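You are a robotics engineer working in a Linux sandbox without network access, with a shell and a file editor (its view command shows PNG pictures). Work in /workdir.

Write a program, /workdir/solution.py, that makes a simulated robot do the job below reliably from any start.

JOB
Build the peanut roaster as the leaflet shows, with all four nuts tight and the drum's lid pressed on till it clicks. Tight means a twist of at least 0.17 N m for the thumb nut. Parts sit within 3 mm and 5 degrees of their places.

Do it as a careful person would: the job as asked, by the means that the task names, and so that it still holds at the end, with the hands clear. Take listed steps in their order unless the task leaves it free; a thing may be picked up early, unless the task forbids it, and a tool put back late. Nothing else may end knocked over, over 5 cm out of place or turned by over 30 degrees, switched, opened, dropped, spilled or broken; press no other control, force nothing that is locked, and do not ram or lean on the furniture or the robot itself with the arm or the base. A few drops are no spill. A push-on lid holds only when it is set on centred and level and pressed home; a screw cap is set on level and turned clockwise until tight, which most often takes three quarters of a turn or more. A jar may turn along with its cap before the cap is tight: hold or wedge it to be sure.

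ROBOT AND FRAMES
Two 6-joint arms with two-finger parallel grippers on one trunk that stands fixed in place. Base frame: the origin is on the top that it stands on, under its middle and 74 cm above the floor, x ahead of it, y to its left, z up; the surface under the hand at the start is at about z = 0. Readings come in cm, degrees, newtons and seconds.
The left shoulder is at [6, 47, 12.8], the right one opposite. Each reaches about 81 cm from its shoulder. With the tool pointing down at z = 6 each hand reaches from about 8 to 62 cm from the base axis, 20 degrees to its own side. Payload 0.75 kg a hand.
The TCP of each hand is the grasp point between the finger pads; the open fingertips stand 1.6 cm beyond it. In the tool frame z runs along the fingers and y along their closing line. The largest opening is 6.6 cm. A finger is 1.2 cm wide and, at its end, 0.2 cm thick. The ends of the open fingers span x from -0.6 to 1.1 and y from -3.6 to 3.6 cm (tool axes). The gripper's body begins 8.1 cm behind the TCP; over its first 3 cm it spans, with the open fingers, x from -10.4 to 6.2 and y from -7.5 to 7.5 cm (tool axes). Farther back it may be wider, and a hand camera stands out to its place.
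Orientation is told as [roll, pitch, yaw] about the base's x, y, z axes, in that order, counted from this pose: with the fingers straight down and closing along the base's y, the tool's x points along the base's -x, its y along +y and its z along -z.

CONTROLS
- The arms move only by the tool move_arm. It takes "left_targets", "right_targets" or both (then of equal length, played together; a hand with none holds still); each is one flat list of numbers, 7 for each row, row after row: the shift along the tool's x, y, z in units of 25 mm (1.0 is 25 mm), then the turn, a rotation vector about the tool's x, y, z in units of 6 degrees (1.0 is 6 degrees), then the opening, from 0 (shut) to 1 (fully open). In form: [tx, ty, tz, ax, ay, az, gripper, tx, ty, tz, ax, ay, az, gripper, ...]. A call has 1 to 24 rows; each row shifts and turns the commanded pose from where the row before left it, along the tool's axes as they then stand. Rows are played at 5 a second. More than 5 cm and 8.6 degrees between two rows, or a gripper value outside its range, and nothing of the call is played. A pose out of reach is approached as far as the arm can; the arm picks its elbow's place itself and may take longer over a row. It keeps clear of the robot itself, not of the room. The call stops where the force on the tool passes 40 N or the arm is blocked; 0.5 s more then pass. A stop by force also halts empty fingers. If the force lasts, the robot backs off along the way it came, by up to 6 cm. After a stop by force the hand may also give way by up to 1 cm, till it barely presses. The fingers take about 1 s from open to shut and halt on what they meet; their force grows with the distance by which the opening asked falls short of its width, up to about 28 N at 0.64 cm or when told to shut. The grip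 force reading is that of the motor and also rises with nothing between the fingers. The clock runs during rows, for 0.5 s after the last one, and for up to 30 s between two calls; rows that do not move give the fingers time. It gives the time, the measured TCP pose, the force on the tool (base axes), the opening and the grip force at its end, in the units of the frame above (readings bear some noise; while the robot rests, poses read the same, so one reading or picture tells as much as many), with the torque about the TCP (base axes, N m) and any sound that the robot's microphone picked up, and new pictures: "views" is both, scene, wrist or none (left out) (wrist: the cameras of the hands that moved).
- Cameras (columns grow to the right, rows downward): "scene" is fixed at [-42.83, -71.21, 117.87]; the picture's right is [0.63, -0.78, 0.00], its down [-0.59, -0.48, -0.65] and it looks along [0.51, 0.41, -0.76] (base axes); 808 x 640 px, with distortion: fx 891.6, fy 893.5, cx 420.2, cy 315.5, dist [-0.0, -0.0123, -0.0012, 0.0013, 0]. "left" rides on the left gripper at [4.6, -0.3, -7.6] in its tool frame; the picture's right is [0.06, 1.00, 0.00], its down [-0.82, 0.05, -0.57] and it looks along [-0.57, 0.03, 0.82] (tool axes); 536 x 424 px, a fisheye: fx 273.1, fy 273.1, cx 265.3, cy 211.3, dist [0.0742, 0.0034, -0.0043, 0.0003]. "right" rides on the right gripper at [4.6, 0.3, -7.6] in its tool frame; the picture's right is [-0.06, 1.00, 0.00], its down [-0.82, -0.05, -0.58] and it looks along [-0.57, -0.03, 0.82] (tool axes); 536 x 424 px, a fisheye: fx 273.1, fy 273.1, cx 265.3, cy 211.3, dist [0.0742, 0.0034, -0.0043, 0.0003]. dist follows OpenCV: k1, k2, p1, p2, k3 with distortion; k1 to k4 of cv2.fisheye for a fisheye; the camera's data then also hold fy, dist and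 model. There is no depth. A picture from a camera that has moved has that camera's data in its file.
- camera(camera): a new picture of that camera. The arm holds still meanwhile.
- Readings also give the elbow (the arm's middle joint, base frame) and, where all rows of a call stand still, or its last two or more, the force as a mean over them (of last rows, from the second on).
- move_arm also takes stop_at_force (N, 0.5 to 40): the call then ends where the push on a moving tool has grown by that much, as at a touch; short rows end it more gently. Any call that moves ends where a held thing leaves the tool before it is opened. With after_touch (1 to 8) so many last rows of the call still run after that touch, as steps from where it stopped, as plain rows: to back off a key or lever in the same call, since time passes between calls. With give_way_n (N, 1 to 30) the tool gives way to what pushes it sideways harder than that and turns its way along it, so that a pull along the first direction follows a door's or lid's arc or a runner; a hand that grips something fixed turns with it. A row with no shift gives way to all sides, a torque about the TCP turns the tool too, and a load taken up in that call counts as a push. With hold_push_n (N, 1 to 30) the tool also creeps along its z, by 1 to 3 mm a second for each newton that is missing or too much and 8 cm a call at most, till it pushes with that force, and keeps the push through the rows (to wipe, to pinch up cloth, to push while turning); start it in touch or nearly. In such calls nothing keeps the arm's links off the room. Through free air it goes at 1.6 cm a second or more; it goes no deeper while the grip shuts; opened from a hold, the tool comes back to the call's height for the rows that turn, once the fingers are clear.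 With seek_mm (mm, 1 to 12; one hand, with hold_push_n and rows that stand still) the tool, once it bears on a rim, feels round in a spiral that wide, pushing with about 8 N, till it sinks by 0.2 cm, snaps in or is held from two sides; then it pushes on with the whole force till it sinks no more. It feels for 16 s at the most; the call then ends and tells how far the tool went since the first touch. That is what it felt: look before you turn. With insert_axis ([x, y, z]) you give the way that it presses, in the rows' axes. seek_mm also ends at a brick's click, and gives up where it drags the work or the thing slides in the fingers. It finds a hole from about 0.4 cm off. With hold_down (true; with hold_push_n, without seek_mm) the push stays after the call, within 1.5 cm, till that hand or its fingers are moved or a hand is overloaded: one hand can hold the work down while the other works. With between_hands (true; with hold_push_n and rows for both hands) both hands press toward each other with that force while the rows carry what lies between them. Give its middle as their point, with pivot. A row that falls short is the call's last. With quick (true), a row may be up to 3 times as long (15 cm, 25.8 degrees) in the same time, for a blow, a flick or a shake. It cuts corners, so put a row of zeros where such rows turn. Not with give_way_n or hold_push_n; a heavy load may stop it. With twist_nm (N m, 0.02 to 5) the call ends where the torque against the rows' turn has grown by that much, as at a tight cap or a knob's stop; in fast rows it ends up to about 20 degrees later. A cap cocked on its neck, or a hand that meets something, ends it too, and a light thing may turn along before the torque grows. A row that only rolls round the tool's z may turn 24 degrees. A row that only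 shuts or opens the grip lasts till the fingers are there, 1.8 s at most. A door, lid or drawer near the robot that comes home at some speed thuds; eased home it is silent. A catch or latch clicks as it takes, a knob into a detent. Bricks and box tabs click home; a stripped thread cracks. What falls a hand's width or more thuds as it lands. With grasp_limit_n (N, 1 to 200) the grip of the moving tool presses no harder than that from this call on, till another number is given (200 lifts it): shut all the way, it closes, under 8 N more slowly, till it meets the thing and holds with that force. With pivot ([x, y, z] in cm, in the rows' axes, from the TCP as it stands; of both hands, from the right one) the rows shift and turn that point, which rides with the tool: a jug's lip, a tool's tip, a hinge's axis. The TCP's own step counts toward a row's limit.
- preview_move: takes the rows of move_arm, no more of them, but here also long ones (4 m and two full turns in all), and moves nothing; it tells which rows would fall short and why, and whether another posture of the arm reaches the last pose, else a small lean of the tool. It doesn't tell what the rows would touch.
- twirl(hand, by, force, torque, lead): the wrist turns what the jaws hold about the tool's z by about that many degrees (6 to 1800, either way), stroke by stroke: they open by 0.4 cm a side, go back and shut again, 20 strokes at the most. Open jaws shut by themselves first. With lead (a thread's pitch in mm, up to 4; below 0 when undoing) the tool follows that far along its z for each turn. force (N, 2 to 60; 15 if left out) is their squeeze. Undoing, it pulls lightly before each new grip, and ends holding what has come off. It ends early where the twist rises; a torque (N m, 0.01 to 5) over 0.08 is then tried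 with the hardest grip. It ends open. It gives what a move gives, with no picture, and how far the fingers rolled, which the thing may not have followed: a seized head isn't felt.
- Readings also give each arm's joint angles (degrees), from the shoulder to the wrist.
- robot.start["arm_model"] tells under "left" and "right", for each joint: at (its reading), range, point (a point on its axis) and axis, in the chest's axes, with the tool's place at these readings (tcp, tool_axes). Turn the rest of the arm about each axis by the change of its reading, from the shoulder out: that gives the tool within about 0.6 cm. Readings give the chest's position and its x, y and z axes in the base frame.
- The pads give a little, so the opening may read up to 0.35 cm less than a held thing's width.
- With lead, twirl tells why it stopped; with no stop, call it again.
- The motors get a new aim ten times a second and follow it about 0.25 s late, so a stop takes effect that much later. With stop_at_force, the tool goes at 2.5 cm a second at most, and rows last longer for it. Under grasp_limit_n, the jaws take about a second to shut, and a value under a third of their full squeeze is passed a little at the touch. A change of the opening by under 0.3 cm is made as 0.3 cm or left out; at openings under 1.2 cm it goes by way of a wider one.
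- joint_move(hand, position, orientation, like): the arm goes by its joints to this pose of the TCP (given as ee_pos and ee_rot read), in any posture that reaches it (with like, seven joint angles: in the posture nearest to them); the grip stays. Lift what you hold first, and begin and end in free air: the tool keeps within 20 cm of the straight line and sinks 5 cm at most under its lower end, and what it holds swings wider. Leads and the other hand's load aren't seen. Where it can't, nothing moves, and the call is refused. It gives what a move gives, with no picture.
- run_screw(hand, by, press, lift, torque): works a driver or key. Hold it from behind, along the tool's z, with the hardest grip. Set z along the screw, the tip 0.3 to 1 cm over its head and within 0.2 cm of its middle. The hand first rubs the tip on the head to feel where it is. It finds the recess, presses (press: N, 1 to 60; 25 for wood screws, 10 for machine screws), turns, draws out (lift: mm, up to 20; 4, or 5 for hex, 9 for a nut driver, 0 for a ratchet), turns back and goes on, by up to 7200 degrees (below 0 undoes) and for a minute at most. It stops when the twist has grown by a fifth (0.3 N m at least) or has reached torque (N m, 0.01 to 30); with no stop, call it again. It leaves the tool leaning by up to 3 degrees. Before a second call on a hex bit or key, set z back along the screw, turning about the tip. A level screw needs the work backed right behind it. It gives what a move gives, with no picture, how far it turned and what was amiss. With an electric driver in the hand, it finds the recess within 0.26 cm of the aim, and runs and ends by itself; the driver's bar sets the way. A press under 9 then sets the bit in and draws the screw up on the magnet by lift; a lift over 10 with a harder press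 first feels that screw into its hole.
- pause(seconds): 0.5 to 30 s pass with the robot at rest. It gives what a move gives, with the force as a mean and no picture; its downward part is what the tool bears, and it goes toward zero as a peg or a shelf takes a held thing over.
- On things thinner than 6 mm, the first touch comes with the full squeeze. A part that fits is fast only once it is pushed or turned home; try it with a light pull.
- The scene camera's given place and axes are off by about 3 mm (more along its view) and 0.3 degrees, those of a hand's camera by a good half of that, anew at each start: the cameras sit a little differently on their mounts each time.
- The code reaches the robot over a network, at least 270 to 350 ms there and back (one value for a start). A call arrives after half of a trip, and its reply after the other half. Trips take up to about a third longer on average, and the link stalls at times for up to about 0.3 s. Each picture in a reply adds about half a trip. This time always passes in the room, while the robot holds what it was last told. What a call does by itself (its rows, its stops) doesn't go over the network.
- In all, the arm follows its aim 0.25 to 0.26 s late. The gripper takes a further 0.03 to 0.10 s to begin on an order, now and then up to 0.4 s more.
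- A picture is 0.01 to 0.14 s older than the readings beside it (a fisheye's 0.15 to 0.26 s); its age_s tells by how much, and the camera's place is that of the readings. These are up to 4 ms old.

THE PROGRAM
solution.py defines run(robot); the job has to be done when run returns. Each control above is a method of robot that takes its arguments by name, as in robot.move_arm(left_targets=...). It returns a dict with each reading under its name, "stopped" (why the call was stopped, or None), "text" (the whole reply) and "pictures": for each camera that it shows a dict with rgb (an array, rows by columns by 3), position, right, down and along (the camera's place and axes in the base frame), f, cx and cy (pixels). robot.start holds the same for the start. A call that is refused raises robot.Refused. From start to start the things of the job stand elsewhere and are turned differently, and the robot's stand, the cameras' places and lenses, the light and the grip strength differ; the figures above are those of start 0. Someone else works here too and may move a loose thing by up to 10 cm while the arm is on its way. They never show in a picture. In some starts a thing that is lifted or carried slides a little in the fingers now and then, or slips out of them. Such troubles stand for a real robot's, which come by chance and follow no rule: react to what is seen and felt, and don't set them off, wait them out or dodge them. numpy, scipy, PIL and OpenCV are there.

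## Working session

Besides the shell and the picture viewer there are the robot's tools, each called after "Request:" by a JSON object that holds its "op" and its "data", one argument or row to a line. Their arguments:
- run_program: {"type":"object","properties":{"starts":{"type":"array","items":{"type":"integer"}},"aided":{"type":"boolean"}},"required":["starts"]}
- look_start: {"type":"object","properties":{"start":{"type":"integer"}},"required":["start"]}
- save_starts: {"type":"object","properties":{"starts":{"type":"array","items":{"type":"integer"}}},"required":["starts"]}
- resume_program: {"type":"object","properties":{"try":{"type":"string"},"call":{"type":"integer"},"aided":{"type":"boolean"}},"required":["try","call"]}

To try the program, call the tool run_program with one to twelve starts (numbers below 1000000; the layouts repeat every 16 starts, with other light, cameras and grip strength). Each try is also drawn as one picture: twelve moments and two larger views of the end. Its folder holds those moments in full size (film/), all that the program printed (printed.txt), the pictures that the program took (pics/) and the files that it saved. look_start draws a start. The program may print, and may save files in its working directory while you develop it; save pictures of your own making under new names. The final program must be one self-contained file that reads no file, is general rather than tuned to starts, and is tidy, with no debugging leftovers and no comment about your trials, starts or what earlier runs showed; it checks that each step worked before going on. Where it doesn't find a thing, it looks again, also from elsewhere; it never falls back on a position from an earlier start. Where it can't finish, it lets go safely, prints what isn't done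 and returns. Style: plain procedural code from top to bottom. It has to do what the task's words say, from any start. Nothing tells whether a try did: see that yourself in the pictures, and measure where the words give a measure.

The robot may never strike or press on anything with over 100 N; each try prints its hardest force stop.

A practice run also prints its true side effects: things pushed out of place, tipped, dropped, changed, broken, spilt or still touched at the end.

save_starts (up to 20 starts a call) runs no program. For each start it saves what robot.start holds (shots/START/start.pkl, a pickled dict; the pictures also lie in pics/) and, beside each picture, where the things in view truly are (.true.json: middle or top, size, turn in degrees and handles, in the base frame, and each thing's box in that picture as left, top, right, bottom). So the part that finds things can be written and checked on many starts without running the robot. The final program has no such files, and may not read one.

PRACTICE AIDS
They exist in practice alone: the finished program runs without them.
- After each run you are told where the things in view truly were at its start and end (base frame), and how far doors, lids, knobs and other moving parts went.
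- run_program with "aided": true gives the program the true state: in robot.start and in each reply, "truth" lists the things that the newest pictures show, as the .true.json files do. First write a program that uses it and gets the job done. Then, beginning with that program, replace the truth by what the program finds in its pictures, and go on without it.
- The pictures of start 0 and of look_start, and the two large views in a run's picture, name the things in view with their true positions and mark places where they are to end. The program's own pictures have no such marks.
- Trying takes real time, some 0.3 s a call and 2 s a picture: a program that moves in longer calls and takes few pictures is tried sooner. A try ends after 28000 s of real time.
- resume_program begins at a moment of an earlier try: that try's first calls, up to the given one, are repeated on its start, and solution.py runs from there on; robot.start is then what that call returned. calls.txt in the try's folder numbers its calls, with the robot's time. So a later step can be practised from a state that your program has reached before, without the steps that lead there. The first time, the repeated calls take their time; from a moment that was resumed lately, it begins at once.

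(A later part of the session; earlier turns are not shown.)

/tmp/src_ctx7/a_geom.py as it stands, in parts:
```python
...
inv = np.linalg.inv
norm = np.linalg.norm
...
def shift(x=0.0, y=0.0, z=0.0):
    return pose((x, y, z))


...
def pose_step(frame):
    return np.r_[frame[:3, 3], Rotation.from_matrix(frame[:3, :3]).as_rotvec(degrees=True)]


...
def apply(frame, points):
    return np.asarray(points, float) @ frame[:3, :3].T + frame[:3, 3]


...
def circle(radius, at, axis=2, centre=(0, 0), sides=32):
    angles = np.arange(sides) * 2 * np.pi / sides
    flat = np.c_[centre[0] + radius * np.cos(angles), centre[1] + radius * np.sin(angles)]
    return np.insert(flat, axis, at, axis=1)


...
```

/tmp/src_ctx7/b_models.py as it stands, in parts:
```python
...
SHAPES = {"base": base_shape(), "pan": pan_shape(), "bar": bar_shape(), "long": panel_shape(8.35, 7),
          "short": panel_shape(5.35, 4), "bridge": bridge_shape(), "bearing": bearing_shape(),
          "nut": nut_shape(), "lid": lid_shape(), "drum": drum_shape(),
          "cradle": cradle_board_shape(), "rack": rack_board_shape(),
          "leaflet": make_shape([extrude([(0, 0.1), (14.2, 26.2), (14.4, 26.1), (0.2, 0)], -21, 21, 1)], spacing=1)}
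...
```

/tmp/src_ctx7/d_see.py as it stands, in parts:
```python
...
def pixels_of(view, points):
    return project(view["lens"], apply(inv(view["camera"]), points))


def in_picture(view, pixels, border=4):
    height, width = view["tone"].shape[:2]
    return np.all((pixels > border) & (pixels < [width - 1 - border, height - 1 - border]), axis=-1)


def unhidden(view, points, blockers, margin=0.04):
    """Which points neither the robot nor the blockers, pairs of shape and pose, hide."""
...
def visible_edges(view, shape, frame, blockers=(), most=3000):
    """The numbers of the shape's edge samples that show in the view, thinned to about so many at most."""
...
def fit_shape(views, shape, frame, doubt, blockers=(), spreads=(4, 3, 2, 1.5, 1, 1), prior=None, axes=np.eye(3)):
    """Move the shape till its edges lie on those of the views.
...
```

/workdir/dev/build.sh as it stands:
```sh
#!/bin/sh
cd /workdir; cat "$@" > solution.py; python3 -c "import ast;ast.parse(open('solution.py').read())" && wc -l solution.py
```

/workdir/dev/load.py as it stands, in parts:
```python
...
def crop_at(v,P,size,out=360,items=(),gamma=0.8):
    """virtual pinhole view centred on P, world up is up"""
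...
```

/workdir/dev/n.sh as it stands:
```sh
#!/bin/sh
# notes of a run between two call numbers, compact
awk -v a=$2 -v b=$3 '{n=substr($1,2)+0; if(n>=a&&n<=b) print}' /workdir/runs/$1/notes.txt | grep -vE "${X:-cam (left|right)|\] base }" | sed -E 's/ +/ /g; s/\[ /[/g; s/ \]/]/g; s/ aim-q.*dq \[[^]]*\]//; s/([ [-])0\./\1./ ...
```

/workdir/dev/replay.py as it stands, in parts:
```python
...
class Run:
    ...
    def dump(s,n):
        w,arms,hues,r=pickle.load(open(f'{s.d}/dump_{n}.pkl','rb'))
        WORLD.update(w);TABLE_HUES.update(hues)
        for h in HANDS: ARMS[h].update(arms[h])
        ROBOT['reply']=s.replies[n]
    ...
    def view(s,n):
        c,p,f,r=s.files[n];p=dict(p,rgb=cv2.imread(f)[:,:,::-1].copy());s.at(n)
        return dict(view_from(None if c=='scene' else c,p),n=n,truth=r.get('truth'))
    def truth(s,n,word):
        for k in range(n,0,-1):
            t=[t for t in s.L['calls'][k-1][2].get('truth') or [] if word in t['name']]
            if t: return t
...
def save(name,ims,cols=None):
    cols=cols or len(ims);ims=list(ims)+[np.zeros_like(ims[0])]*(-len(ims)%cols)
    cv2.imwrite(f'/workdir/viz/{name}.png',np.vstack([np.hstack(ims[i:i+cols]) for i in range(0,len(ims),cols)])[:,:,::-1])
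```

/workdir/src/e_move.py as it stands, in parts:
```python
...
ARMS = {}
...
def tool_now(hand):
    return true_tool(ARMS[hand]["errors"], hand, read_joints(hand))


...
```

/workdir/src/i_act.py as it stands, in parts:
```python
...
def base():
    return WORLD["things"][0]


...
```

```bash
cd /workdir && W=150 dev/n.sh 022_start9 211 252; echo; W=150 dev/n.sh 022_start13 183 191; echo;  W=150 dev/n.sh 022_start6 186 194
```

```text
[211 419s] q [53.88 32.92 61.12 9.44 74.21 -30.66]
[213 419s] held long .60 1184 grip change [.17 -.01 -.04 1.08 -1.72 -.02] [.62]
[213 419s] off [-.15 -.06 7.9 -.88 -1.58 -.25]
[214 424s] near [-.15 .27 5.77 -.24 -.11 -.09] [.2 -.2 -.84 -.09 .32 -.12]
[215 426s] slide None 4.75 -> [-.19 .36 5.2 -.02 .38 -.04] F [-1.2, -1.9, 3.6] ([6.2, 11.3], 1, 85.0)
[216 427s] slide [. .25 .] 4.75 -> [.19 .15 5.18 -.44 -.3 .08] F [-2.9, -3.1, 4.8] ([6.2, 11.3], 1, 85.0)
[217 429s] slide [. -.25 .] 4.75 -> [.13 -.22 5.01 -1.3 .03 -.01] F [-2.5, -3.6, 6.7] ([6.0, 11.2], 0, 86.0)
[219 429s] held long .60 1543 grip change [.02 -.04 .02 -.35 -.04 -.44] []
[219 429s] off [.12 -.24 4.99 -1.07 -.01 .46]
[219 429s] ENDS [4.99 4.99]
[220 432s] home [-.14 -.18 4.13 -.21 -.14 .08] [-.5, -2.2, 13.9] ([4.4, 11.1], 6, 85.0)
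[221 434s] home [-.12 -.19 4.13 -.22 -.44 .09] [-5.6, -11.3, 19.0] ([4.4, 11.1], 6, 85.0)
[222 436s] TROUBLE the long did not go in
[226 447s] q [54.16 35.01 56.74 8.92 78.16 -29.64]
[228 447s] held long .59 1204 grip change [.05 .04 .03 .92 -5.22 .36] [.61]
[228 447s] off [.27 -.05 8.1 -.8 -5.17 -.48]
[229 450s] q [54.82 39.94 46.75 6.92 87.83 -28.46]
[231 450s] held long .60 1209 grip change [-.04 -.02 -.03 .14 -.05 .] []
[231 450s] off [.03 -.04 8.49 -.12 -.27 .16]
[232 455s] near [-.03 .67 5.27 .09 .21 .09] [.01 -1.66 -1.53 -.03 .73 -.15]
[233 458s] slide None 4.75 -> [-.03 .81 4.97 .4 .6 .22] F [-5.3, -6.3, -1.7] ([5.9, 11.3], 2, 86.0)
[235 458s] held long .55 1278 grip change [.05 -.04 -.02 -.62 .05 -.29] []
[235 458s] off [-.08 .8 4.97 .96 .65 .51]
[235 458s] ENDS [4.88 5.07]
[236 462s] slide [. .1 -.] 4.17 -> [.48 .73 4.3 -.33 .48 .77] F [-2.3, -1.5, -.5] ([5.2, 10.6], 2, 86.0)
[237 465s] slide [. -.1 .] 4.17 -> [.45 .47 4.27 -2.2 1.22 1.55] F [-2.9, 1.0, 1.3] ([5.1, 10.6], 2, 88.0)
[238 467s] slide [. .1 -.] 4.17 -> [.4 .49 4.27 -2.86 1.82 .98] F [-4.6, 1.3, -.5] ([5.0, 10.7], 2, 88.0)
[240 467s] held long .46 1263 grip change [-.07 .09 -.04 -.18 .91 -.56] []
[240 467s] off [.42 .6 4.32 -2.76 2.73 1.57]
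[240 467s] ENDS [3.92 4.72]
[241 470s] home [.75 .8 3.02 -.22 -.41 1.37] [2.6, 6.3, 3.9] ([4.0, 9.1], 1, 87.0)
[242 473s] home [.95 .77 2.97 -.38 -1.69 1.58] [-2.5, -2.5, 18.3] ([4.0, 9.1], 1, 87.0)
[243 475s] TROUBLE the long did not go in
[249 493s] q [54.98 38.56 49.21 6.56 85.73 -27.86]
[251 493s] held long .62 1299 grip change [.03 -.04 -.01 .41 1.48 1.01] [.64]
[251 493s] off [-.13 .03 8.59 -.41 1.48 -.53]
[252 498s] near [.05 .56 5.4 .2 .08 .11] [-.25 -.17 -.93 .22 .31 -.03]

[183 344s] near [-.05 .39 6. -.12 -.35 -.02] [.05 -.23 .13 .5 -.13 -.08]
[184 346s] slide None 4.75 -> [-.08 .54 5.19 .38 -.07 -.05] F [-2.1, -2.8, 3.7] ([6.2, 11.3], 1, 89.0)
[185 348s] slide [. .25 .] 4.75 -> [.17 .05 5.19 -.96 -.13 .48] F [-3.6, -3.9, 2.1] ([6.2, 11.3], 0, 90.0)
[186 350s] slide [. -.25 .] 4.75 -> [.07 -.18 4.96 -1.16 .17 -.18] F [-3.0, -3.8, 1.5] ([6.0, 11.1], 0, 89.0)
[188 350s] held long .62 1155 grip change [-.03 .02 .03 -.21 -.17 -.02] []
[188 350s] off [.12 -.14 4.95 -.97 . -.06]
[188 350s] ENDS [4.95 4.95]
[189 354s] home [-.1 -.1 4.18 -.1 -.33 -.25] [-1.9, -4.2, 12.8] ([4.4, 11.1], 6, 89.0)
[190 355s] home [-.07 -.11 4.16 -.2 -.82 -.24] [-4.5, -8.4, 16.9] ([4.4, 11.1], 6, 89.0)
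[191 357s] TROUBLE the long did not go in

[186 334s] near [-.06 .36 6.05 -.42 -.02 -.01] [-.1 -.21 .66 1.16 -.58 -.39]
[187 336s] slide None 4.75 -> [-.07 .43 5.24 .15 .28 -.14] F [-3.4, -4.0, 5.5] ([6.2, 11.3], 0, 90.0)
[188 338s] slide [. .25 .] 4.75 -> [-.02 .31 5.21 -.52 .38 -.03] F [-3.3, -4.2, 9.1] ([6.2, 11.3], 0, 90.0)
[189 340s] slide [. -.25 .] 4.75 -> [-. -.09 4.75 -1.79 .98 .01] F [-3.5, -4.0, 1.1] ([5.6, 11.1], 2, 90.0)
[191 340s] held long .61 1550 grip change [.06 -. .01 -.38 -1.65 .42] []
[191 340s] off [.06 -.08 4.84 -1.31 -.68 -.2]
[191 340s] ENDS [4.94 4.74]
[192 343s] home [-.15 -.1 3.84 -.35 -.27 -.54] [-2.8, -5.8, 9.9] ([4.3, 11.1], 6, 90.0)
[193 344s] home [-.11 -.12 3.85 -.53 -.88 -.49] [-5.1, -9.3, 18.3] ([4.3, 11.1], 6, 90.0)
[194 346s] TROUBLE the long did not go in
```

```bash
cd /workdir && cat runs/022_start*/notes.txt runs/020_start*/notes.txt | grep -E "slide|home" | grep -oE "\(\[[0-9.]+, 1[01]\.[0-9]\], [0-9]+," | awk -F'[][, ]+' '{d=$3-$2; if(d>5.0&&d<7.5&&$3>10.7) print $3, $2}' | sort -n | uniq -c | awk '{printf "%s/%s:%s ", $2,$3,$1}'; echo; W=150 dev/n.sh 022_start13 198 225 | grep -v held
```

```text
10.8/4.6:1 10.8/4.7:2 10.8/5.0:3 10.8/5.4:1 10.8/5.5:1 10.8/5.6:4 10.9/4.6:1 10.9/4.8:3 10.9/4.9:1 10.9/5.0:2 10.9/5.4:1 10.9/5.6:2 10.9/5.7:6 10.9/5.8:4 11.0/4.5:4 11.0/4.9:2 11.0/5.1:1 11.0/5.5:2 11.0/5.6:6 11.0/5.7:5 11.0/5.8:9 11.0/5.9:6 11.1/4.3:3 11.1/4.4:8 11.1/4.8:2 11.1/5.0:1 11.1/5.1:1 11.1/5.2:1 11.1/5.5:1 11.1/5.6:5 11.1/5.7:3 11.1/5.8:3 11.1/5.9:12 11.1/6.0:16 11.2/4.8:1 11.2/4.9:2 11.2/5.0:2 11.2/5.2:1 11.2/5.5:1 11.2/5.6:1 11.2/5.7:5 11.2/5.8:5 11.2/5.9:8 11.2/6.0:16 11.2/6.1:12 11.3/4.3:1 11.3/4.7:3 11.3/4.8:1 11.3/5.0:2 11.3/5.2:3 11.3/5.4:4 11.3/5.5:2 11.3/5.8:6 11.3/5.9:10 11.3/6.0:30 11.3/6.1:40 11.3/6.2:179 11.4/4.4:1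 11.4/4.5:1 11.4/5.0:1 11.4/5.1:1 11.4/6.0:2 11.4/6.1:4 11.4/6.2:12 11.4/6.3:2 11.5/6.1:3 11.5/6.2:4 11.5/6.3:2 11.7/6.3:1 
[198 371s] q [52.2 43.87 39.31 8.19 88.51 -35.21]
[200 371s] off [-.01 -.06 8.25 -.57 .08 .18]
[201 375s] near [. .5 5.41 .1 .15 .05] [.1 -2.19 .4 .64 -.24 -.03]
[202 379s] slide None 4.75 -> [.05 .62 4.84 .59 .53 -.05] F [-4.1, -6.1, 2.3] ([6.2, 11.3], 2, 89.0)
[204 379s] off [.16 .58 5.18 .82 .08 .02]
[204 379s] ENDS [5.17 5.2]
[205 383s] slide [. .1 -.] 4.38 -> [.39 .26 5.06 -.54 .32 .47] F [.8, 2.8, 7.7] ([6.0, 11.3], 1, 90.0)
[206 385s] slide [. -.1 .] 4.38 -> [.36 .27 5.04 -1.04 .82 .27] F [-1.6, 2.8, 11.7] ([6.0, 11.3], 1, 90.0)
[207 387s] slide [. .1 -.] 4.38 -> [.32 .29 5.05 -1.32 1.42 .39] F [2.1, 7.9, 10.3] ([6.0, 11.3], 1, 90.0)
[209 387s] off [.46 .32 5.1 -1.36 -.89 .47]
[209 387s] ENDS [5.23 4.97]
[210 390s] slide [-.12 .1 .69] 4.55 -> [.41 .42 5.1 -2.31 -.09 1.32] F [2.6, 11.3, 12.4] ([5.9, 11.3], 2, 90.0)
[211 392s] slide [-.12 -.1 -.69] 4.55 -> [.3 .52 5.09 -3.32 1.3 .96] F [-.9, 9.1, 7.4] ([5.9, 11.3], 3, 91.0)
[212 394s] slide [-.12 .1 .69] 4.55 -> [.24 .5 5.08 -4.12 1.9 .87] F [-1.1, 9.9, 9.1] ([6.0, 11.3], 4, 91.0)
[214 394s] off [.44 .57 5.16 -3.95 -1.1 1.68]
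[214 394s] ENDS [5.32 5.01]
[215 398s] slide [-.12 .1 .69] 4.36 -> [.34 .62 5.16 -5.16 . 1.48] F [-1.2, 13.5, 9.0] ([6.0, 11.3], 5, 91.0)
[216 400s] slide [-.12 -.1 -.69] 4.36 -> [.32 .31 5.18 -6.6 .57 -.13] F [-2.8, 12.2, 15.2] ([6.0, 11.3], 5, 90.0)
[217 402s] slide [-.12 .1 .69] 4.36 -> [.23 .54 5.14 -7.05 1.5 1.66] F [-1.7, 16.0, 9.1] ([6.0, 11.3], 7, 91.0)
[219 402s] off [.34 .42 5.07 -8.01 -.64 1.27]
[219 402s] ENDS [5.15 4.99]
[220 406s] slide [-. .1 .] 4.02 -> [.24 .42 5.06 -8.44 -. .37] F [-.6, 19.9, 14.1] ([6.0, 11.3], 7, 91.0)
[221 408s] slide [-. -.1 -.] 4.02 -> [.22 .19 5.08 -9.27 .05 -.37] F [-4.0, 12.9, 15.4] ([6.0, 11.3], 7, 89.0)
[222 410s] slide [-. .1 .] 4.02 -> [.2 .22 5.09 -9.36 .32 .04] F [-1.8, 16.4, 12.2] ([6.0, 11.3], 7, 89.0)
[224 410s] off [.32 .24 5.08 -8.93 -.57 .2]
[224 410s] ENDS [5.16 5.]
[225 414s] TROUBLE the long did not go in
```

```bash
cd /workdir && cat > /tmp/t2.py <<'EOF'
exec(open('/workdir/dev/replay.py').read())
R=Run('022_start13');R.dump(191)
B=base()['pose'];c=[]
for n in R.files:
    if 30<n<192 and R.files[n][0]!='scene':
        v=R.view(n)
        for x in(-8.8,8.8):
            for y in(-5.8,5.8):
                P=apply(B,[x,y,6.2])
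                if in_picture(v,pixels_of(v,P[None]),30)[0] and unhidden(v,P[None],[])[0]: c.append((norm(v['camera'][:3,3]-P),n,P))
c.sort(key=lambda t:t[0]);print([(round(d,1),n) for d,n,_ in c[:8]])
save('a',[crop_at(R.view(n),P,5,400,gamma=0.5) for _,n,P in c[:8]],4)
EOF
python /tmp/t2.py
```

```text
[(np.float64(13.5), 167), (np.float64(13.5), 105), (np.float64(13.5), 109), (np.float64(13.5), 112), (np.float64(13.5), 115), (np.float64(13.6), 65), (np.float64(15.1), 171), (np.float64(16.2), 141)]
```

View /workdir/viz/a.png

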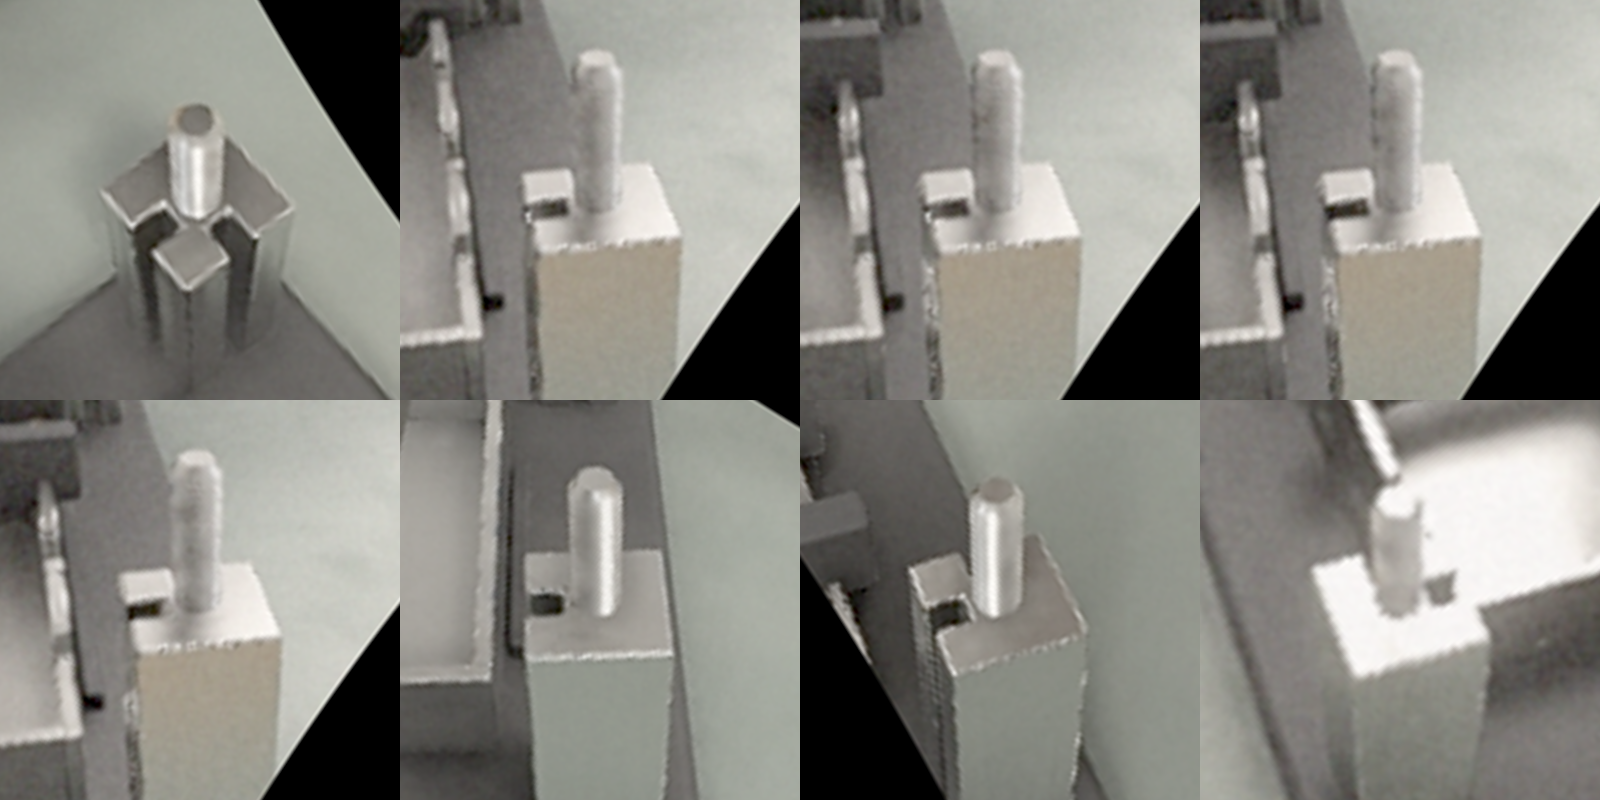

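```bash
cd /workdir && X='cam (left|right)|\] base |slide|\] q |near|home' W=130 dev/n.sh 022_start5 276 300;  echo ...; X='cam (left|right)|\] base |slide|\] q |near|home' W=130 dev/n.sh 022_start5 359 451 | uniq | head -60
```

```text
[276 492s] TROUBLE the long did not go in
[279 499s] held long .73 1038 grip change [-.53 .15 -.93 .3 5.75 -.61] [.73]
[279 499s] TROUBLE the long has slid in the fingers
[285 512s] held long .64 1272 grip change [.22 -.06 -.18 .89 -6.38 .01] [.64]
[285 512s] off [.34 -.53 9.39 -1.27 -6.77 .16]
[288 517s] held long .62 1221 grip change [-.04 -.07 -.11 -.47 -.25 -.11] []
[288 517s] off [-1.06 1.04 8.49 .22 -.23 .13]
[291 521s] held long .64 1676 grip change [-.01 .12 .13 -.54 .14 -.07] []
[291 521s] off [-1.31 .88 8.31 -.14 -.49 -.46]
[292 525s] TROUBLE out of the right arm's reach
[295 529s] held long .74 1112 grip change [.11 .04 .12 .43 .21 -.06] [.73]
[297 533s] look long merit .78 .55 moved [.06 -.04 .23 .98 .31 -.5]
[300 537s] look long merit .68 .51 moved [.06 -.06 -.07 -.33 -.73 .31]
[300 537s] reach long [-.19 .07 -.12 .16 -.79 -.23] [-1.0, 3.7, -.2]
...
[359 635s] held long .55 1764 grip change [.05 .07 .24 -.16 -6.49 -.29] []
[359 635s] off [.25 .13 4.54 -.76 -5.21 .74]
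[359 635s] ENDS [5.3 3.78]
[360 639s] TROUBLE the long did not go in
[362 642s] held long .73 1015 grip change [-.25 -.09 -.23 .04 6.46 .43] [.73]
[364 646s] look long merit .66 .57 moved [.56 .09 .13 1.64 .71 .21]
[367 650s] look long merit .39 .39 moved [-.06 .02 . .28 -.67 .08]
[368 653s] TROUBLE the left hand could not take the long
[373 661s] held long .61 1797 grip change [.2 .05 .07 .08 -5.86 .02] [.63]
[373 661s] off [.36 .31 8.41 .18 -5.99 .56]
[376 665s] held long .57 1788 grip change [-.02 -.06 .04 -.06 -.68 -.26] []
[376 665s] off [-.7 .58 7.64 .07 -.2 -.1]
[379 670s] held long .59 1781 grip change [.08 .08 .11 -.38 .18 .24] []
[379 670s] off [-.94 .76 7.66 .53 -.01 .16]
[380 673s] TROUBLE out of the right arm's reach
[382 677s] held long .77 658 grip change [-.02 -.08 .12 -.14 -.92 -.26] [.79]
[392 691s] FOUND long 1.03 [9.23 -.53 .06] tilt 88.44 true [.3 .3 -.1] tilt 90
[392 691s] PICK long right [41.35 -21.26 1.18] 1.98 final w .30
[394 698s] look long merit 1.08 .72 moved [-.15 .03 -.03 -.43 -.31 .]
[397 703s] look long merit .97 .64 moved [.13 -.06 -.04 -.86 .37 -.02]
[397 703s] reach long [.15 .02 -.17 -.82 -.58 .37] [.5, .0, 1.2]
[398 705s] shut long .26 23.80
[404 714s] held long .64 1856 grip change [-.04 .01 -.04 .22 -.34 .11] [.66]
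[404 714s] off [-.05 .16 7.95 -.26 .02 .09]
[410 724s] held long .48 1631 grip change [. .03 .01 -.25 -2.27 .42] []
[410 724s] off [.06 -.03 4.85 -.01 -1.85 -.51]
[410 724s] ENDS [5.12 4.58]
[415 732s] held long .55 1572 grip change [. -.04 -.02 -.1 -1.04 .23] []
[415 732s] off [-.06 .02 3.85 -.18 -1.48 .03]
[415 732s] ENDS [4.07 3.63]
[422 743s] RESULT long .68 1205 [.04 .02 .04 .12 -.13 .17]
[423 746s] CHECKPOINT ('done', 'long')
[423 746s] PICK long right [9.23 -.53 .06] 10.50 handover w 5.10
[425 752s] look long merit .98 .60 moved [-. -.02 -.01 1.24 .01 -.01]
[428 756s] look long merit .91 .55 moved [.01 -. . -.16 -.08 .15]
[428 756s] reach long [-.04 -.07 -.13 -.09 .06 -.27] [-.1, -1.7, 8.2]
[429 758s] press .29 8.50
[430 760s] shut long 5.06 23.90
[433 768s] held long .07 934 grip change [-.01 -.04 .1 -.14 -.4 -.04] [.42 .61 .09]
[433 768s] TROUBLE the long has slid in the fingers
[435 772s] held long .68 312 grip change [-.04 -.01 .12 -.07 .03 .1] [.68]
[437 778s] look long merit .26 .29 moved [-. .61 -.02 -2.58 .21 1.08]
[438 781s] TROUBLE the left hand could not take the long
[440 782s] held long .75 611 grip change [-.09 .01 -.08 .1 -.01 -.22] [.67]
[442 784s] look long merit .24 .28 moved [. .51 -.06 -1.79 .22 .63]
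[443 786s] TROUBLE the left hand could not take the long
[445 788s] held long .75 611 grip change [.05 -.03 .05 -.12 .01 .11] [.68]
[447 790s] look long merit .28 .30 moved [-.02 .62 .03 -1.66 .33 .69]
[448 792s] TROUBLE the left hand could not take the long
[450 793s] held long .69 312 grip change [-.08 -.03 .02 -.03 .43 -.14] [.77]
[450 793s] TROUBLE the long has slid in the fingers
[450 793s] TROUBLE there is no place to put the long down
```

```bash
cd /workdir && for r in 022_start6 022_start7 022_start8 022_start10 020_start1 020_start2; do echo == $r; n=$(grep "PICK short.*handover" runs/$r/notes.txt | head -1 | sed -E 's/^\[([0-9]+).*/\1/'); X='cam (left|right)|\] base |slide|\] q |near|home|off|CHECK|ENDS|reach' W=110 dev/n.sh $r $((n+7)) $((n+26)) | head -9; done
```

```text
== 022_start6
[263 460s] held short .79 744 grip change [-.43 -.03 .39 .06 .8 .26] [.8]
[265 465s] look short merit 1.05 .71 moved [.18 .11 -.09 .96 .67 .16]
[268 469s] look short merit .89 .71 moved [.05 -.08 .07 -1.42 -.01 -.09]
[269 471s] shut short .22 24.10
[277 487s] held short .59 1299 grip change [.32 .07 -.46 .47 -.42 .1] [.6]
== 022_start7
[251 473s] held short .75 736 grip change [-.04 .01 .95 .76 -4.99 .55] [.76]
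[251 473s] TROUBLE the short has slid in the fingers
[253 475s] held short .75 708 grip change [-.09 -. .12 -.19 -.39 .04] [.76]
[255 480s] look short merit 1.14 .81 moved [. .08 -.06 .12 -.22 .14]
[258 484s] look short merit 1.17 .83 moved [.09 .18 .04 1.87 -.69 .07]
[259 486s] shut short .20 32.70
== 022_start8
[251 463s] held short .83 671 grip change [-.51 .01 .73 .09 .77 .2] [.84]
[251 463s] TROUBLE the short has slid in the fingers
[253 464s] held short .81 423 grip change [-.04 -.04 . -.04 -.2 -.07] [.84]
[255 469s] look short merit 1.19 .88 moved [.36 -.05 -.17 -.18 .94 .09]
[258 473s] look short merit 1.18 .83 moved [.16 .1 .13 .62 .02 -.14]
[259 476s] shut short .21 32.00
[266 489s] held short .63 1300 grip change [.56 .02 -.42 -.29 1.95 -.58] [.65]
== 022_start10
[258 449s] held short .79 739 grip change [-.36 .03 .55 .52 1.88 .75] [.75]
[260 454s] look short merit 1.10 .79 moved [.15 .06 -.54 -.21 .62 .06]
[263 458s] look short merit 1.16 .80 moved [.23 .28 .13 2. -.42 .07]
[266 461s] look short merit 1.17 .80 moved [.13 . .12 .38 .02 -.01]
[267 463s] shut short .21 29.50
== 020_start1
[320 551s] held short .71 767 grip change [-.32 .02 .37 .87 1.85 1.13] [.67]
[323 559s] look short merit 1.07 .73 moved [.14 .04 -.27 -.11 .65 -.11]
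[326 563s] look short merit 1.13 .77 moved [.22 .22 .07 2.04 .44 .11]
[329 566s] look short merit 1.10 .76 moved [.01 .14 -.01 1.3 .21 .01]
[330 568s] shut short .24 23.80
== 020_start2
[209 357s] held short .72 723 grip change [-.33 . .51 .16 .33 .23] [.71]
[212 364s] look short merit 1.13 .84 moved [.16 .03 -.39 -.13 .35 -.03]
[215 368s] look short merit .96 .74 moved [.29 . .24 -.28 -.01 .12]
[218 372s] look short merit 1.18 .82 moved [-.07 .07 . 1.08 -.62 -.1]
[219 374s] shut short .22 22.20
```

```bash
cd /workdir && cat > /tmp/t3.py <<'EOF'
exec(open('/workdir/dev/replay.py').read())
R=Run('022_start5');ims=[]
for d,n in ((276,279),(360,362)):
    R.dump(d);h='right';held=ARMS[h]['held'];v=R.view(n);tool=tool_now(h);E=tool@held['grip'];sh=SHAPES['long']
    for doubt in ([.05,.1,.05,1,.5,1],[.2,.2,.2,1,2,1],[.6,.2,.6,1,10,1]):
        f=fit_shape([v],sh,E,doubt,(),axes=tool[:3,:3],prior=E);tip=tool@shift(.35,0,1)
        print(n,doubt[0],'%.2f'%f['score'],round(f['length']),pose_step(inv(tip)@f['pose']@inv(E)@tip))
    im=v['lens']['rgb'].copy()
    for T,c in((E,(255,255,0)),):
        for p in pixels_of(v,apply(T,sh['points'][visible_edges(v,sh,T)])): cv2.circle(im,(int(p[0]),int(p[1])),0,c,-1)
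    ims.append(im)
R.dump(438);h='right';held=ARMS[h]['held'];sh=SHAPES['long']
for n in (433,435,437):
    v=R.view(n);T=tool_now(h)@held['grip'];im=v['lens']['rgb'].copy()
    for p in pixels_of(v,apply(T,sh['points'][visible_edges(v,sh,T)])): cv2.circle(im,(int(p[0]),int(p[1])),0,(255,255,0),-1)
    ims.append(im);print(R.truth(n,'long'))
print(apply(T,sh['middle']),T)
save('a',ims,3)
EOF
python /tmp/t3.py
```

```text
279 0.05 0.69 1032 [-0.    0.12 -0.03  0.47  0.07 -0.83]
279 0.2 0.71 1074 [-0.18  0.13 -0.43  0.51  1.82 -0.82]
279 0.6 0.73 1038 [-0.53  0.15 -0.93  0.3   5.75 -0.61]
362 0.05 0.73 1091 [-0.   -0.11  0.    0.37 -0.01  0.15]
362 0.2 0.73 1104 [ 0.1  -0.11  0.    0.38 -0.47  0.15]
362 0.6 0.68 664 [ 0.11 -0.08  0.21 -0.19 -1.65  0.32]
[{'name': 'long side panel', 'centre': [20.6, 0.6, 12.8], 'size': [16.7, 0.3, 5.1], 'yaw': 102.0, 'tilt': 126, 'foot_top_z': [5.0, 20.6]}, {'name': 'long side panel', 'centre': [37.3, 4.5, 3.6], 'size': [16.7, 0.3, 5.1], 'yaw': 92.0, 'tilt': 0, 'foot_top_z': [1.0, 6.1]}]
[{'name': 'long side panel', 'centre': [16.4, -0.3, 17.0], 'size': [16.7, 0.3, 5.1], 'yaw': 145.0, 'tilt': 135, 'foot_top_z': [10.5, 23.4]}, {'name': 'long side panel', 'centre': [37.3, 4.5, 3.6], 'size': [16.7, 0.3, 5.1], 'yaw': 92.0, 'tilt': 0, 'foot_top_z': [1.0, 6.1]}]
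[{'name': 'long side panel', 'centre': [16.4, -0.2, 16.9], 'size': [16.7, 0.3, 5.1], 'yaw': 145.0, 'tilt': 135, 'foot_top_z': [10.5, 23.4]}, {'name': 'long side panel', 'centre': [37.3, 4.5, 3.6], 'size': [16.7, 0.3, 5.1], 'yaw': 92.0, 'tilt': 0, 'foot_top_z': [1.0, 6.1]}]
[16.98 -0.04 15.66] [[-0.63 -0.78 -0.08 17.19]
 [ 0.51 -0.49  0.71 -1.85]
 [-0.59  0.4   0.7  13.87]
 [ 0.    0.    0.    1.  ]]
```

View /workdir/viz/a.png

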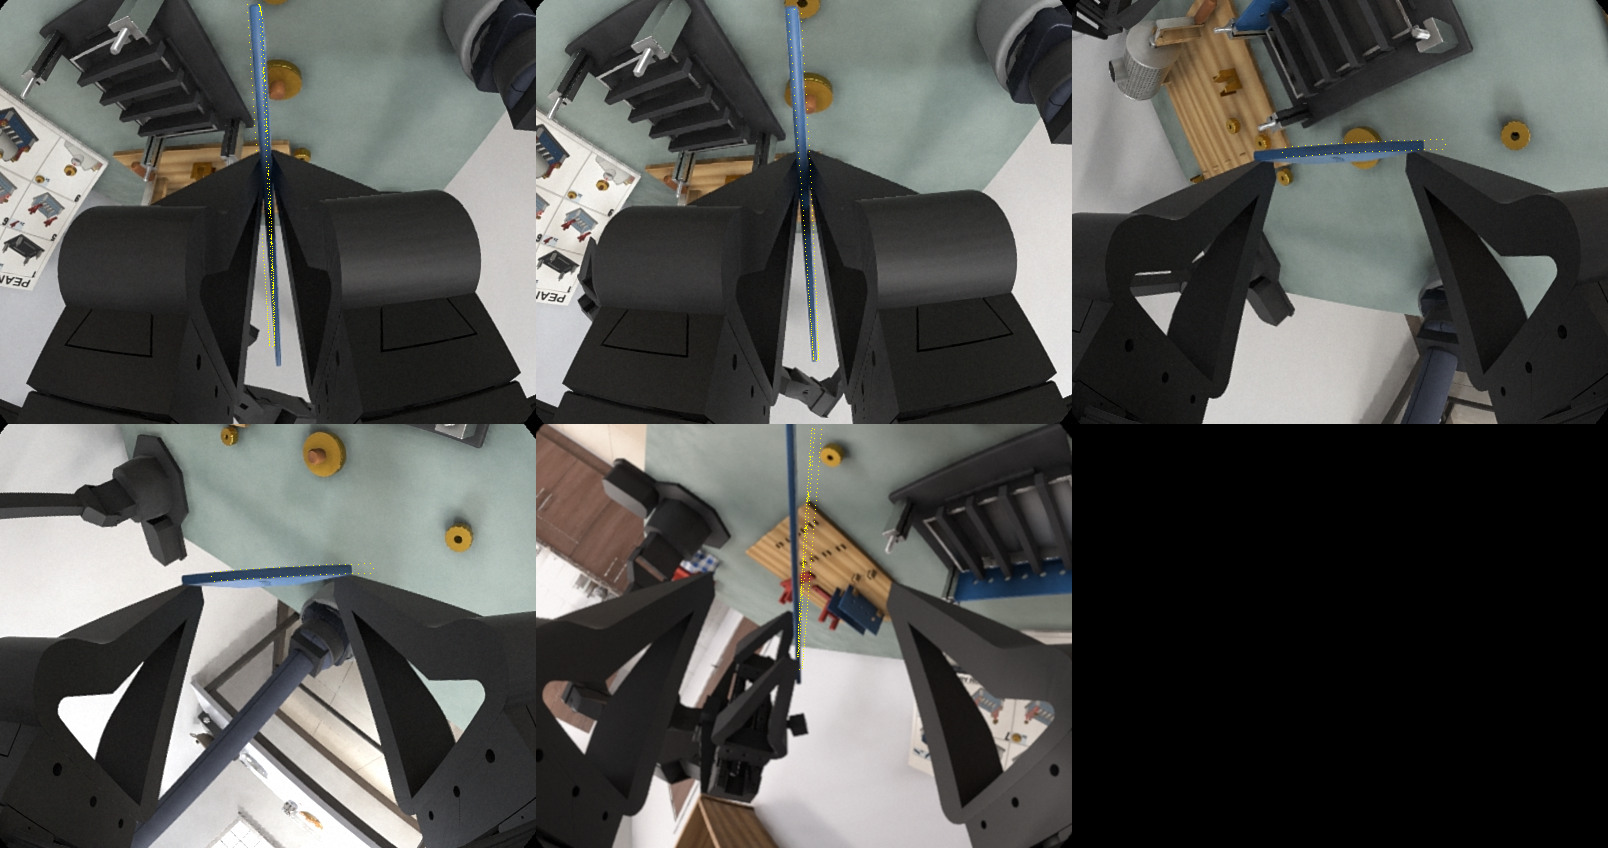

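```bash
cd /workdir && wc -l src/*.py && cat dev/mk.sh && cat dev/x7.py && cat dev/sub.py && ls runs | tail -20
```

```text
   238 src/a_geom.py
   110 src/b_models.py
    88 src/c_kin.py
   172 src/d_see.py
   184 src/e_move.py
    87 src/f_survey.py
   274 src/g_find.py
   447 src/h_plan.py
   549 src/i_act.py
   181 src/j_fit.py
   425 src/k_build.py
  2755 total
#!/bin/sh
cd /workdir; dev/build.sh src/[a-y]_*.py dev/cache.py dev/state.py "$@" dev/logwrap.py


def run(robot):
    begin(robot)
    try:
        if len(mounted()) == 1:
            clear_round_base()
        for kind, seat in seats_in_order()[len(mounted()) - 1:]:
            mount(kind, seat)
            checkpoint(("done", kind))
    except Trouble as trouble:
        print("Stopped:", trouble)
    clear_hands()
def sub(f,a,b,n=1):
    f='/workdir/src/'+[x for x in __import__('os').listdir('/workdir/src') if x[0]==f][0] if len(f)==1 else f
    s=open(f).read();assert s.count(a)>=1,(f,a);open(f,'w').write(s.replace(a,b) if n==0 else s.replace(a,b,n))
016_start4
017_start0
018_start2
019_start0
019_start1
019_start2
019_start4
020_start1
020_start12
020_start2
020_start3
021_start1
022_start10
022_start11
022_start13
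022_start5
022_start6
022_start7
022_start8
022_start9
```

```bash
cd /workdir && cat src/j_fit.py
```

```text
# ---------------------------------------------------------------- feeling parts into their seats
# The big joints stick by several millimetres. So the shoulder alone bears down while the wrist alone searches.

BEAR = 0.45
HALF_SPANS = {"bar": 4.25, "long": 8.35, "short": 5.35, "bridge": POST_Y}


def offset(hand, target):
    """How the held part lies from the target, by the arm's readings."""
    carried_along()
    return miss_from(target, ARMS[hand]["held"]["part"]["pose"])


def tool_for(hand, frame):
    return frame @ inv(ARMS[hand]["held"]["grip"])


def joint_effects(hand, target, grip):
    """How a degree of each joint shifts and turns what is held in this grip, in the target's axes."""
    q = read_joints(hand)
    steps = [miss_from(target, true_tool(ARMS[hand]["errors"], hand, q + nudge) @ grip) for nudge in np.vstack([np.zeros(6), 0.1 * np.eye(6)])]
    return 10 * (np.array(steps[1:]) - steps[0]).T


def take_up_slack(hand):
    """Note how far each joint's aim has to lead for it to turn one way or the other."""
    arm, q = ARMS[hand], read_joints(hand)
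    arm["usual lead"] = np.array([0.1 * way - droop(hand, q, way * np.ones(6)) for way in (-1, 1)])
    arm["lead"] = arm["usual lead"].copy()
    arm["lead"][1, 1] = np.clip(arm["aim"][1] - q[1], arm["lead"][1, 1], arm["lead"][1, 1] + 0.3)


def slide(hand, target, spot, height):
    """Bear down toward this height over the target, and slide the part to the spot: along, across and turned."""
    arm, q, now = ARMS[hand], read_joints(hand), offset(hand, target)
    effects, turn = joint_effects(hand, target, arm["held"]["grip"]), np.zeros(6)
    if spot is not None:
        turn[3:] = np.clip(np.linalg.solve(effects[[0, 1, 5], 3:], spot - now[[0, 1, 5]]), -3, 3)
    way = np.sign(turn) * (np.abs(turn) > 0.04)
    sides = (way > 0).astype(int), np.arange(6)
    aim = np.where(way != 0, q + turn + arm["lead"][sides], arm["aim"])
    aim[1] = q[1] + arm["lead"][1, 1] + (height - now[2] - effects[2] @ turn) / effects[2, 1]
    drive({hand: [aim]}, 0.13 if spot is not None else 0.2)
    check_grip(hand)
    after = read_joints(hand)
    lead = arm["aim"] - after + 0.15 * way * ((after - q) * way < 0.04)
    usual = arm["usual lead"][sides]
    arm["lead"][sides] = np.where(way != 0, np.clip(lead, usual - 1.2, usual + 1.2), arm["lead"][sides])
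    note("  slide", spot, height, "->", offset(hand, target), "F", ROBOT["reply"][hand + "_ft_force"], "aim-q", arm["aim"] - after, "dq", after - q, tru(hand))
    return offset(hand, target)[2]


def touch_down(hand, target, entry):
    """Lower the part till it bears on the rim of its seat or sinks in; gives its height."""
    take_up_slack(hand)
    height = slide(hand, target, None, entry - BEAR)
    for _ in range(4):
        if height < entry + 0.12:
            break
        ARMS[hand]["lead"][1, 1] += 0.15
        height = slide(hand, target, None, entry - BEAR)
    return height


def has_sunk(hand, target, top):
    """Whether the part has sunk from this height on the rim; a short part has to show it by going on."""
    kind, height = ARMS[hand]["held"]["part"]["kind"], offset(hand, target)[2]
    enough = max(ENTRY[kind] - 0.38, 0.14)
    return height < enough or height < top - 0.17 and (kind in HALF_SPANS or slide(hand, target, None, height - 0.65) < enough)


def search(hand, target, entry, top):
    """Sweep the part to and fro on the rim; tells whether it sank."""
    side = 1 if offset(hand, target)[1] > 0 else -1
    for number, along in enumerate((0, 0.1, -0.1, 0.03, 0.2, -0.2)):
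        for across in (0.25 * side, -0.25 * side):
            slide(hand, target, np.array([along, across, 0]), entry - BEAR - 0.1 * number)
            if norm(offset(hand, target)[:2]) > 1.0:
                return False
            if has_sunk(hand, target, top):
                return True
        side = -side
    return False


def work_onto_stud(hand, seat, watched):
    """Nudge a nut that bears on its stud till the tip is in its hole, looking each time; gives the target, or None."""
    for number in range(8):
        target = observe(hand, seat, watched)
        miss = offset(hand, target)
        if norm(miss[:2]) < 0.2 and miss[2] < ENTRY["nut"] - 0.2:
            return target
        if norm(miss[:2]) > 0.5:
            break
        spot = np.r_[-0.05 * unit(miss[:2]), miss[5]] if norm(miss[:2]) > 0.08 or number % 2 else None
        slide(hand, target, spot, ENTRY["nut"] - BEAR - 0.07 * number)
    return None


def end_heights(hand, target):
    part = ARMS[hand]["held"]["part"]
    half = HALF_SPANS.get(part["kind"], 0)
    return apply(inv(target) @ part["pose"], [[half, 0, 0], [-half, 0, 0]])[:, 2]


def swing_in(hand, target, ends, bear):
    """With one end in its seat, swing the other over its own; rock a part that lies level, and bear on it harder."""
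    low = np.sign(ends[1] - ends[0]) * (abs(ends[1] - ends[0]) > 0.25)
    half, height = HALF_SPANS[ARMS[hand]["held"]["part"]["kind"]], offset(hand, target)[2]
    for across in (0.1, -0.1, 0.1):
        slide(hand, target, np.array([0.12 * low, across, -low * np.degrees(across / half)]), height - (bear if low else max(bear, 0.8)))


def push_home(hand, target):
    """Take a part that has entered down to its seat; tells whether it got there."""
    height = offset(hand, target)[2]
    for _ in range(7):
        goal = max(height - 1.6, -0.4)
        move(hand, line(hand, tool_now(hand), tool_for(hand, shift(z=goal) @ target)), 0.5)
        check_grip(hand)
        before, height = height, offset(hand, target)[2]
        note("  home", offset(hand, target), ROBOT["reply"][hand + "_ft_force"], tru(hand))
        if height < 0.15 or height > before - 0.15:
            break
    return height < (0.45 if ARMS[hand]["held"]["part"]["kind"] == "nut" else 0.25)


def approach(hand, plan, seat):
    """Bring the held part over its seat, with the other hand watching; gives its target and whether it is watched."""
    part, target = ARMS[hand]["held"]["part"], plan["target"]
    kind = part["kind"]
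    clear = ENTRY[kind] + (3.0 if kind in PANELS else 1.4)
    hover = joints_to(hand, tool_for(hand, shift(z=clear) @ target))
    above = lifted(hand, hover, 2.5)
    make_way(hand, [hover, above])
    ways = [hover, above, lifted(hand, hover, 7), joints_to(hand, tool_for(hand, target))]
    watched = post_watcher(hand, part, shift(z=ENTRY[kind] + HOVER) @ target, ways)
    post, grip = read_joints(other_hand(hand)), ARMS[hand]["held"]["grip"]
    travel(hand, above)
    if not watched or np.abs(read_joints(other_hand(hand)) - post).max() > 3:
        watched = post_watcher(hand, part, shift(z=ENTRY[kind] + HOVER) @ target, ways)
    for attempt in range(3):
        move(hand, [lifted(hand, hover, 1.5), hover], 1.0)
        check_grip(hand)
        learn_lag(hand, 0.6)
        note("q", read_joints(hand))
        target = observe(hand, seat, watched, attempt == 0)
        check_slide(hand, grip)
        hover = joints_to(hand, tool_for(hand, shift(z=clear) @ target))
        miss = offset(hand, target)
        if norm(miss[:2]) < 0.6 and norm(miss[3:]) < 3:
            break
    return target, watched


def feel_in(hand, seat, target, watched):
    """Work the held part from above its seat into it; gives the target, or None where it did not go in."""
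    kind = ARMS[hand]["held"]["part"]["kind"]
    entry, start = ENTRY[kind], target @ shift(y=0.5) if kind in PANELS else target
    over = [tool_for(hand, shift(z=entry + rise) @ start) for rise in (2.8 if kind in PANELS else 1.4, 0.55)]
    move(hand, [joints_to(hand, shift(z=1.2) @ over[0]), joints_to(hand, over[0])] + line(hand, *over), 0.6)
    note("  near", offset(hand, target), ARMS[hand]["aim"] - read_joints(hand))
    top = touch_down(hand, target, entry)
    if top > entry + 0.4:
        return None
    if kind == "nut":
        return work_onto_stud(hand, seat, watched)
    if not has_sunk(hand, target, entry - 0.05) and not search(hand, target, entry, top):
        return None
    for number in range(5 * (kind in HALF_SPANS)):
        target = observe(hand, seat, watched)
        ends = end_heights(hand, target)
        note("ENDS", ends)
        if ends.max() < entry - 0.2 or ends.min() < entry - 1.3 or number == 4:
            break
        swing_in(hand, target, ends, 0.3 + 0.25 * number)
    if kind in HALF_SPANS and ends.max() > entry - 0.2:
        return None
    return target
```

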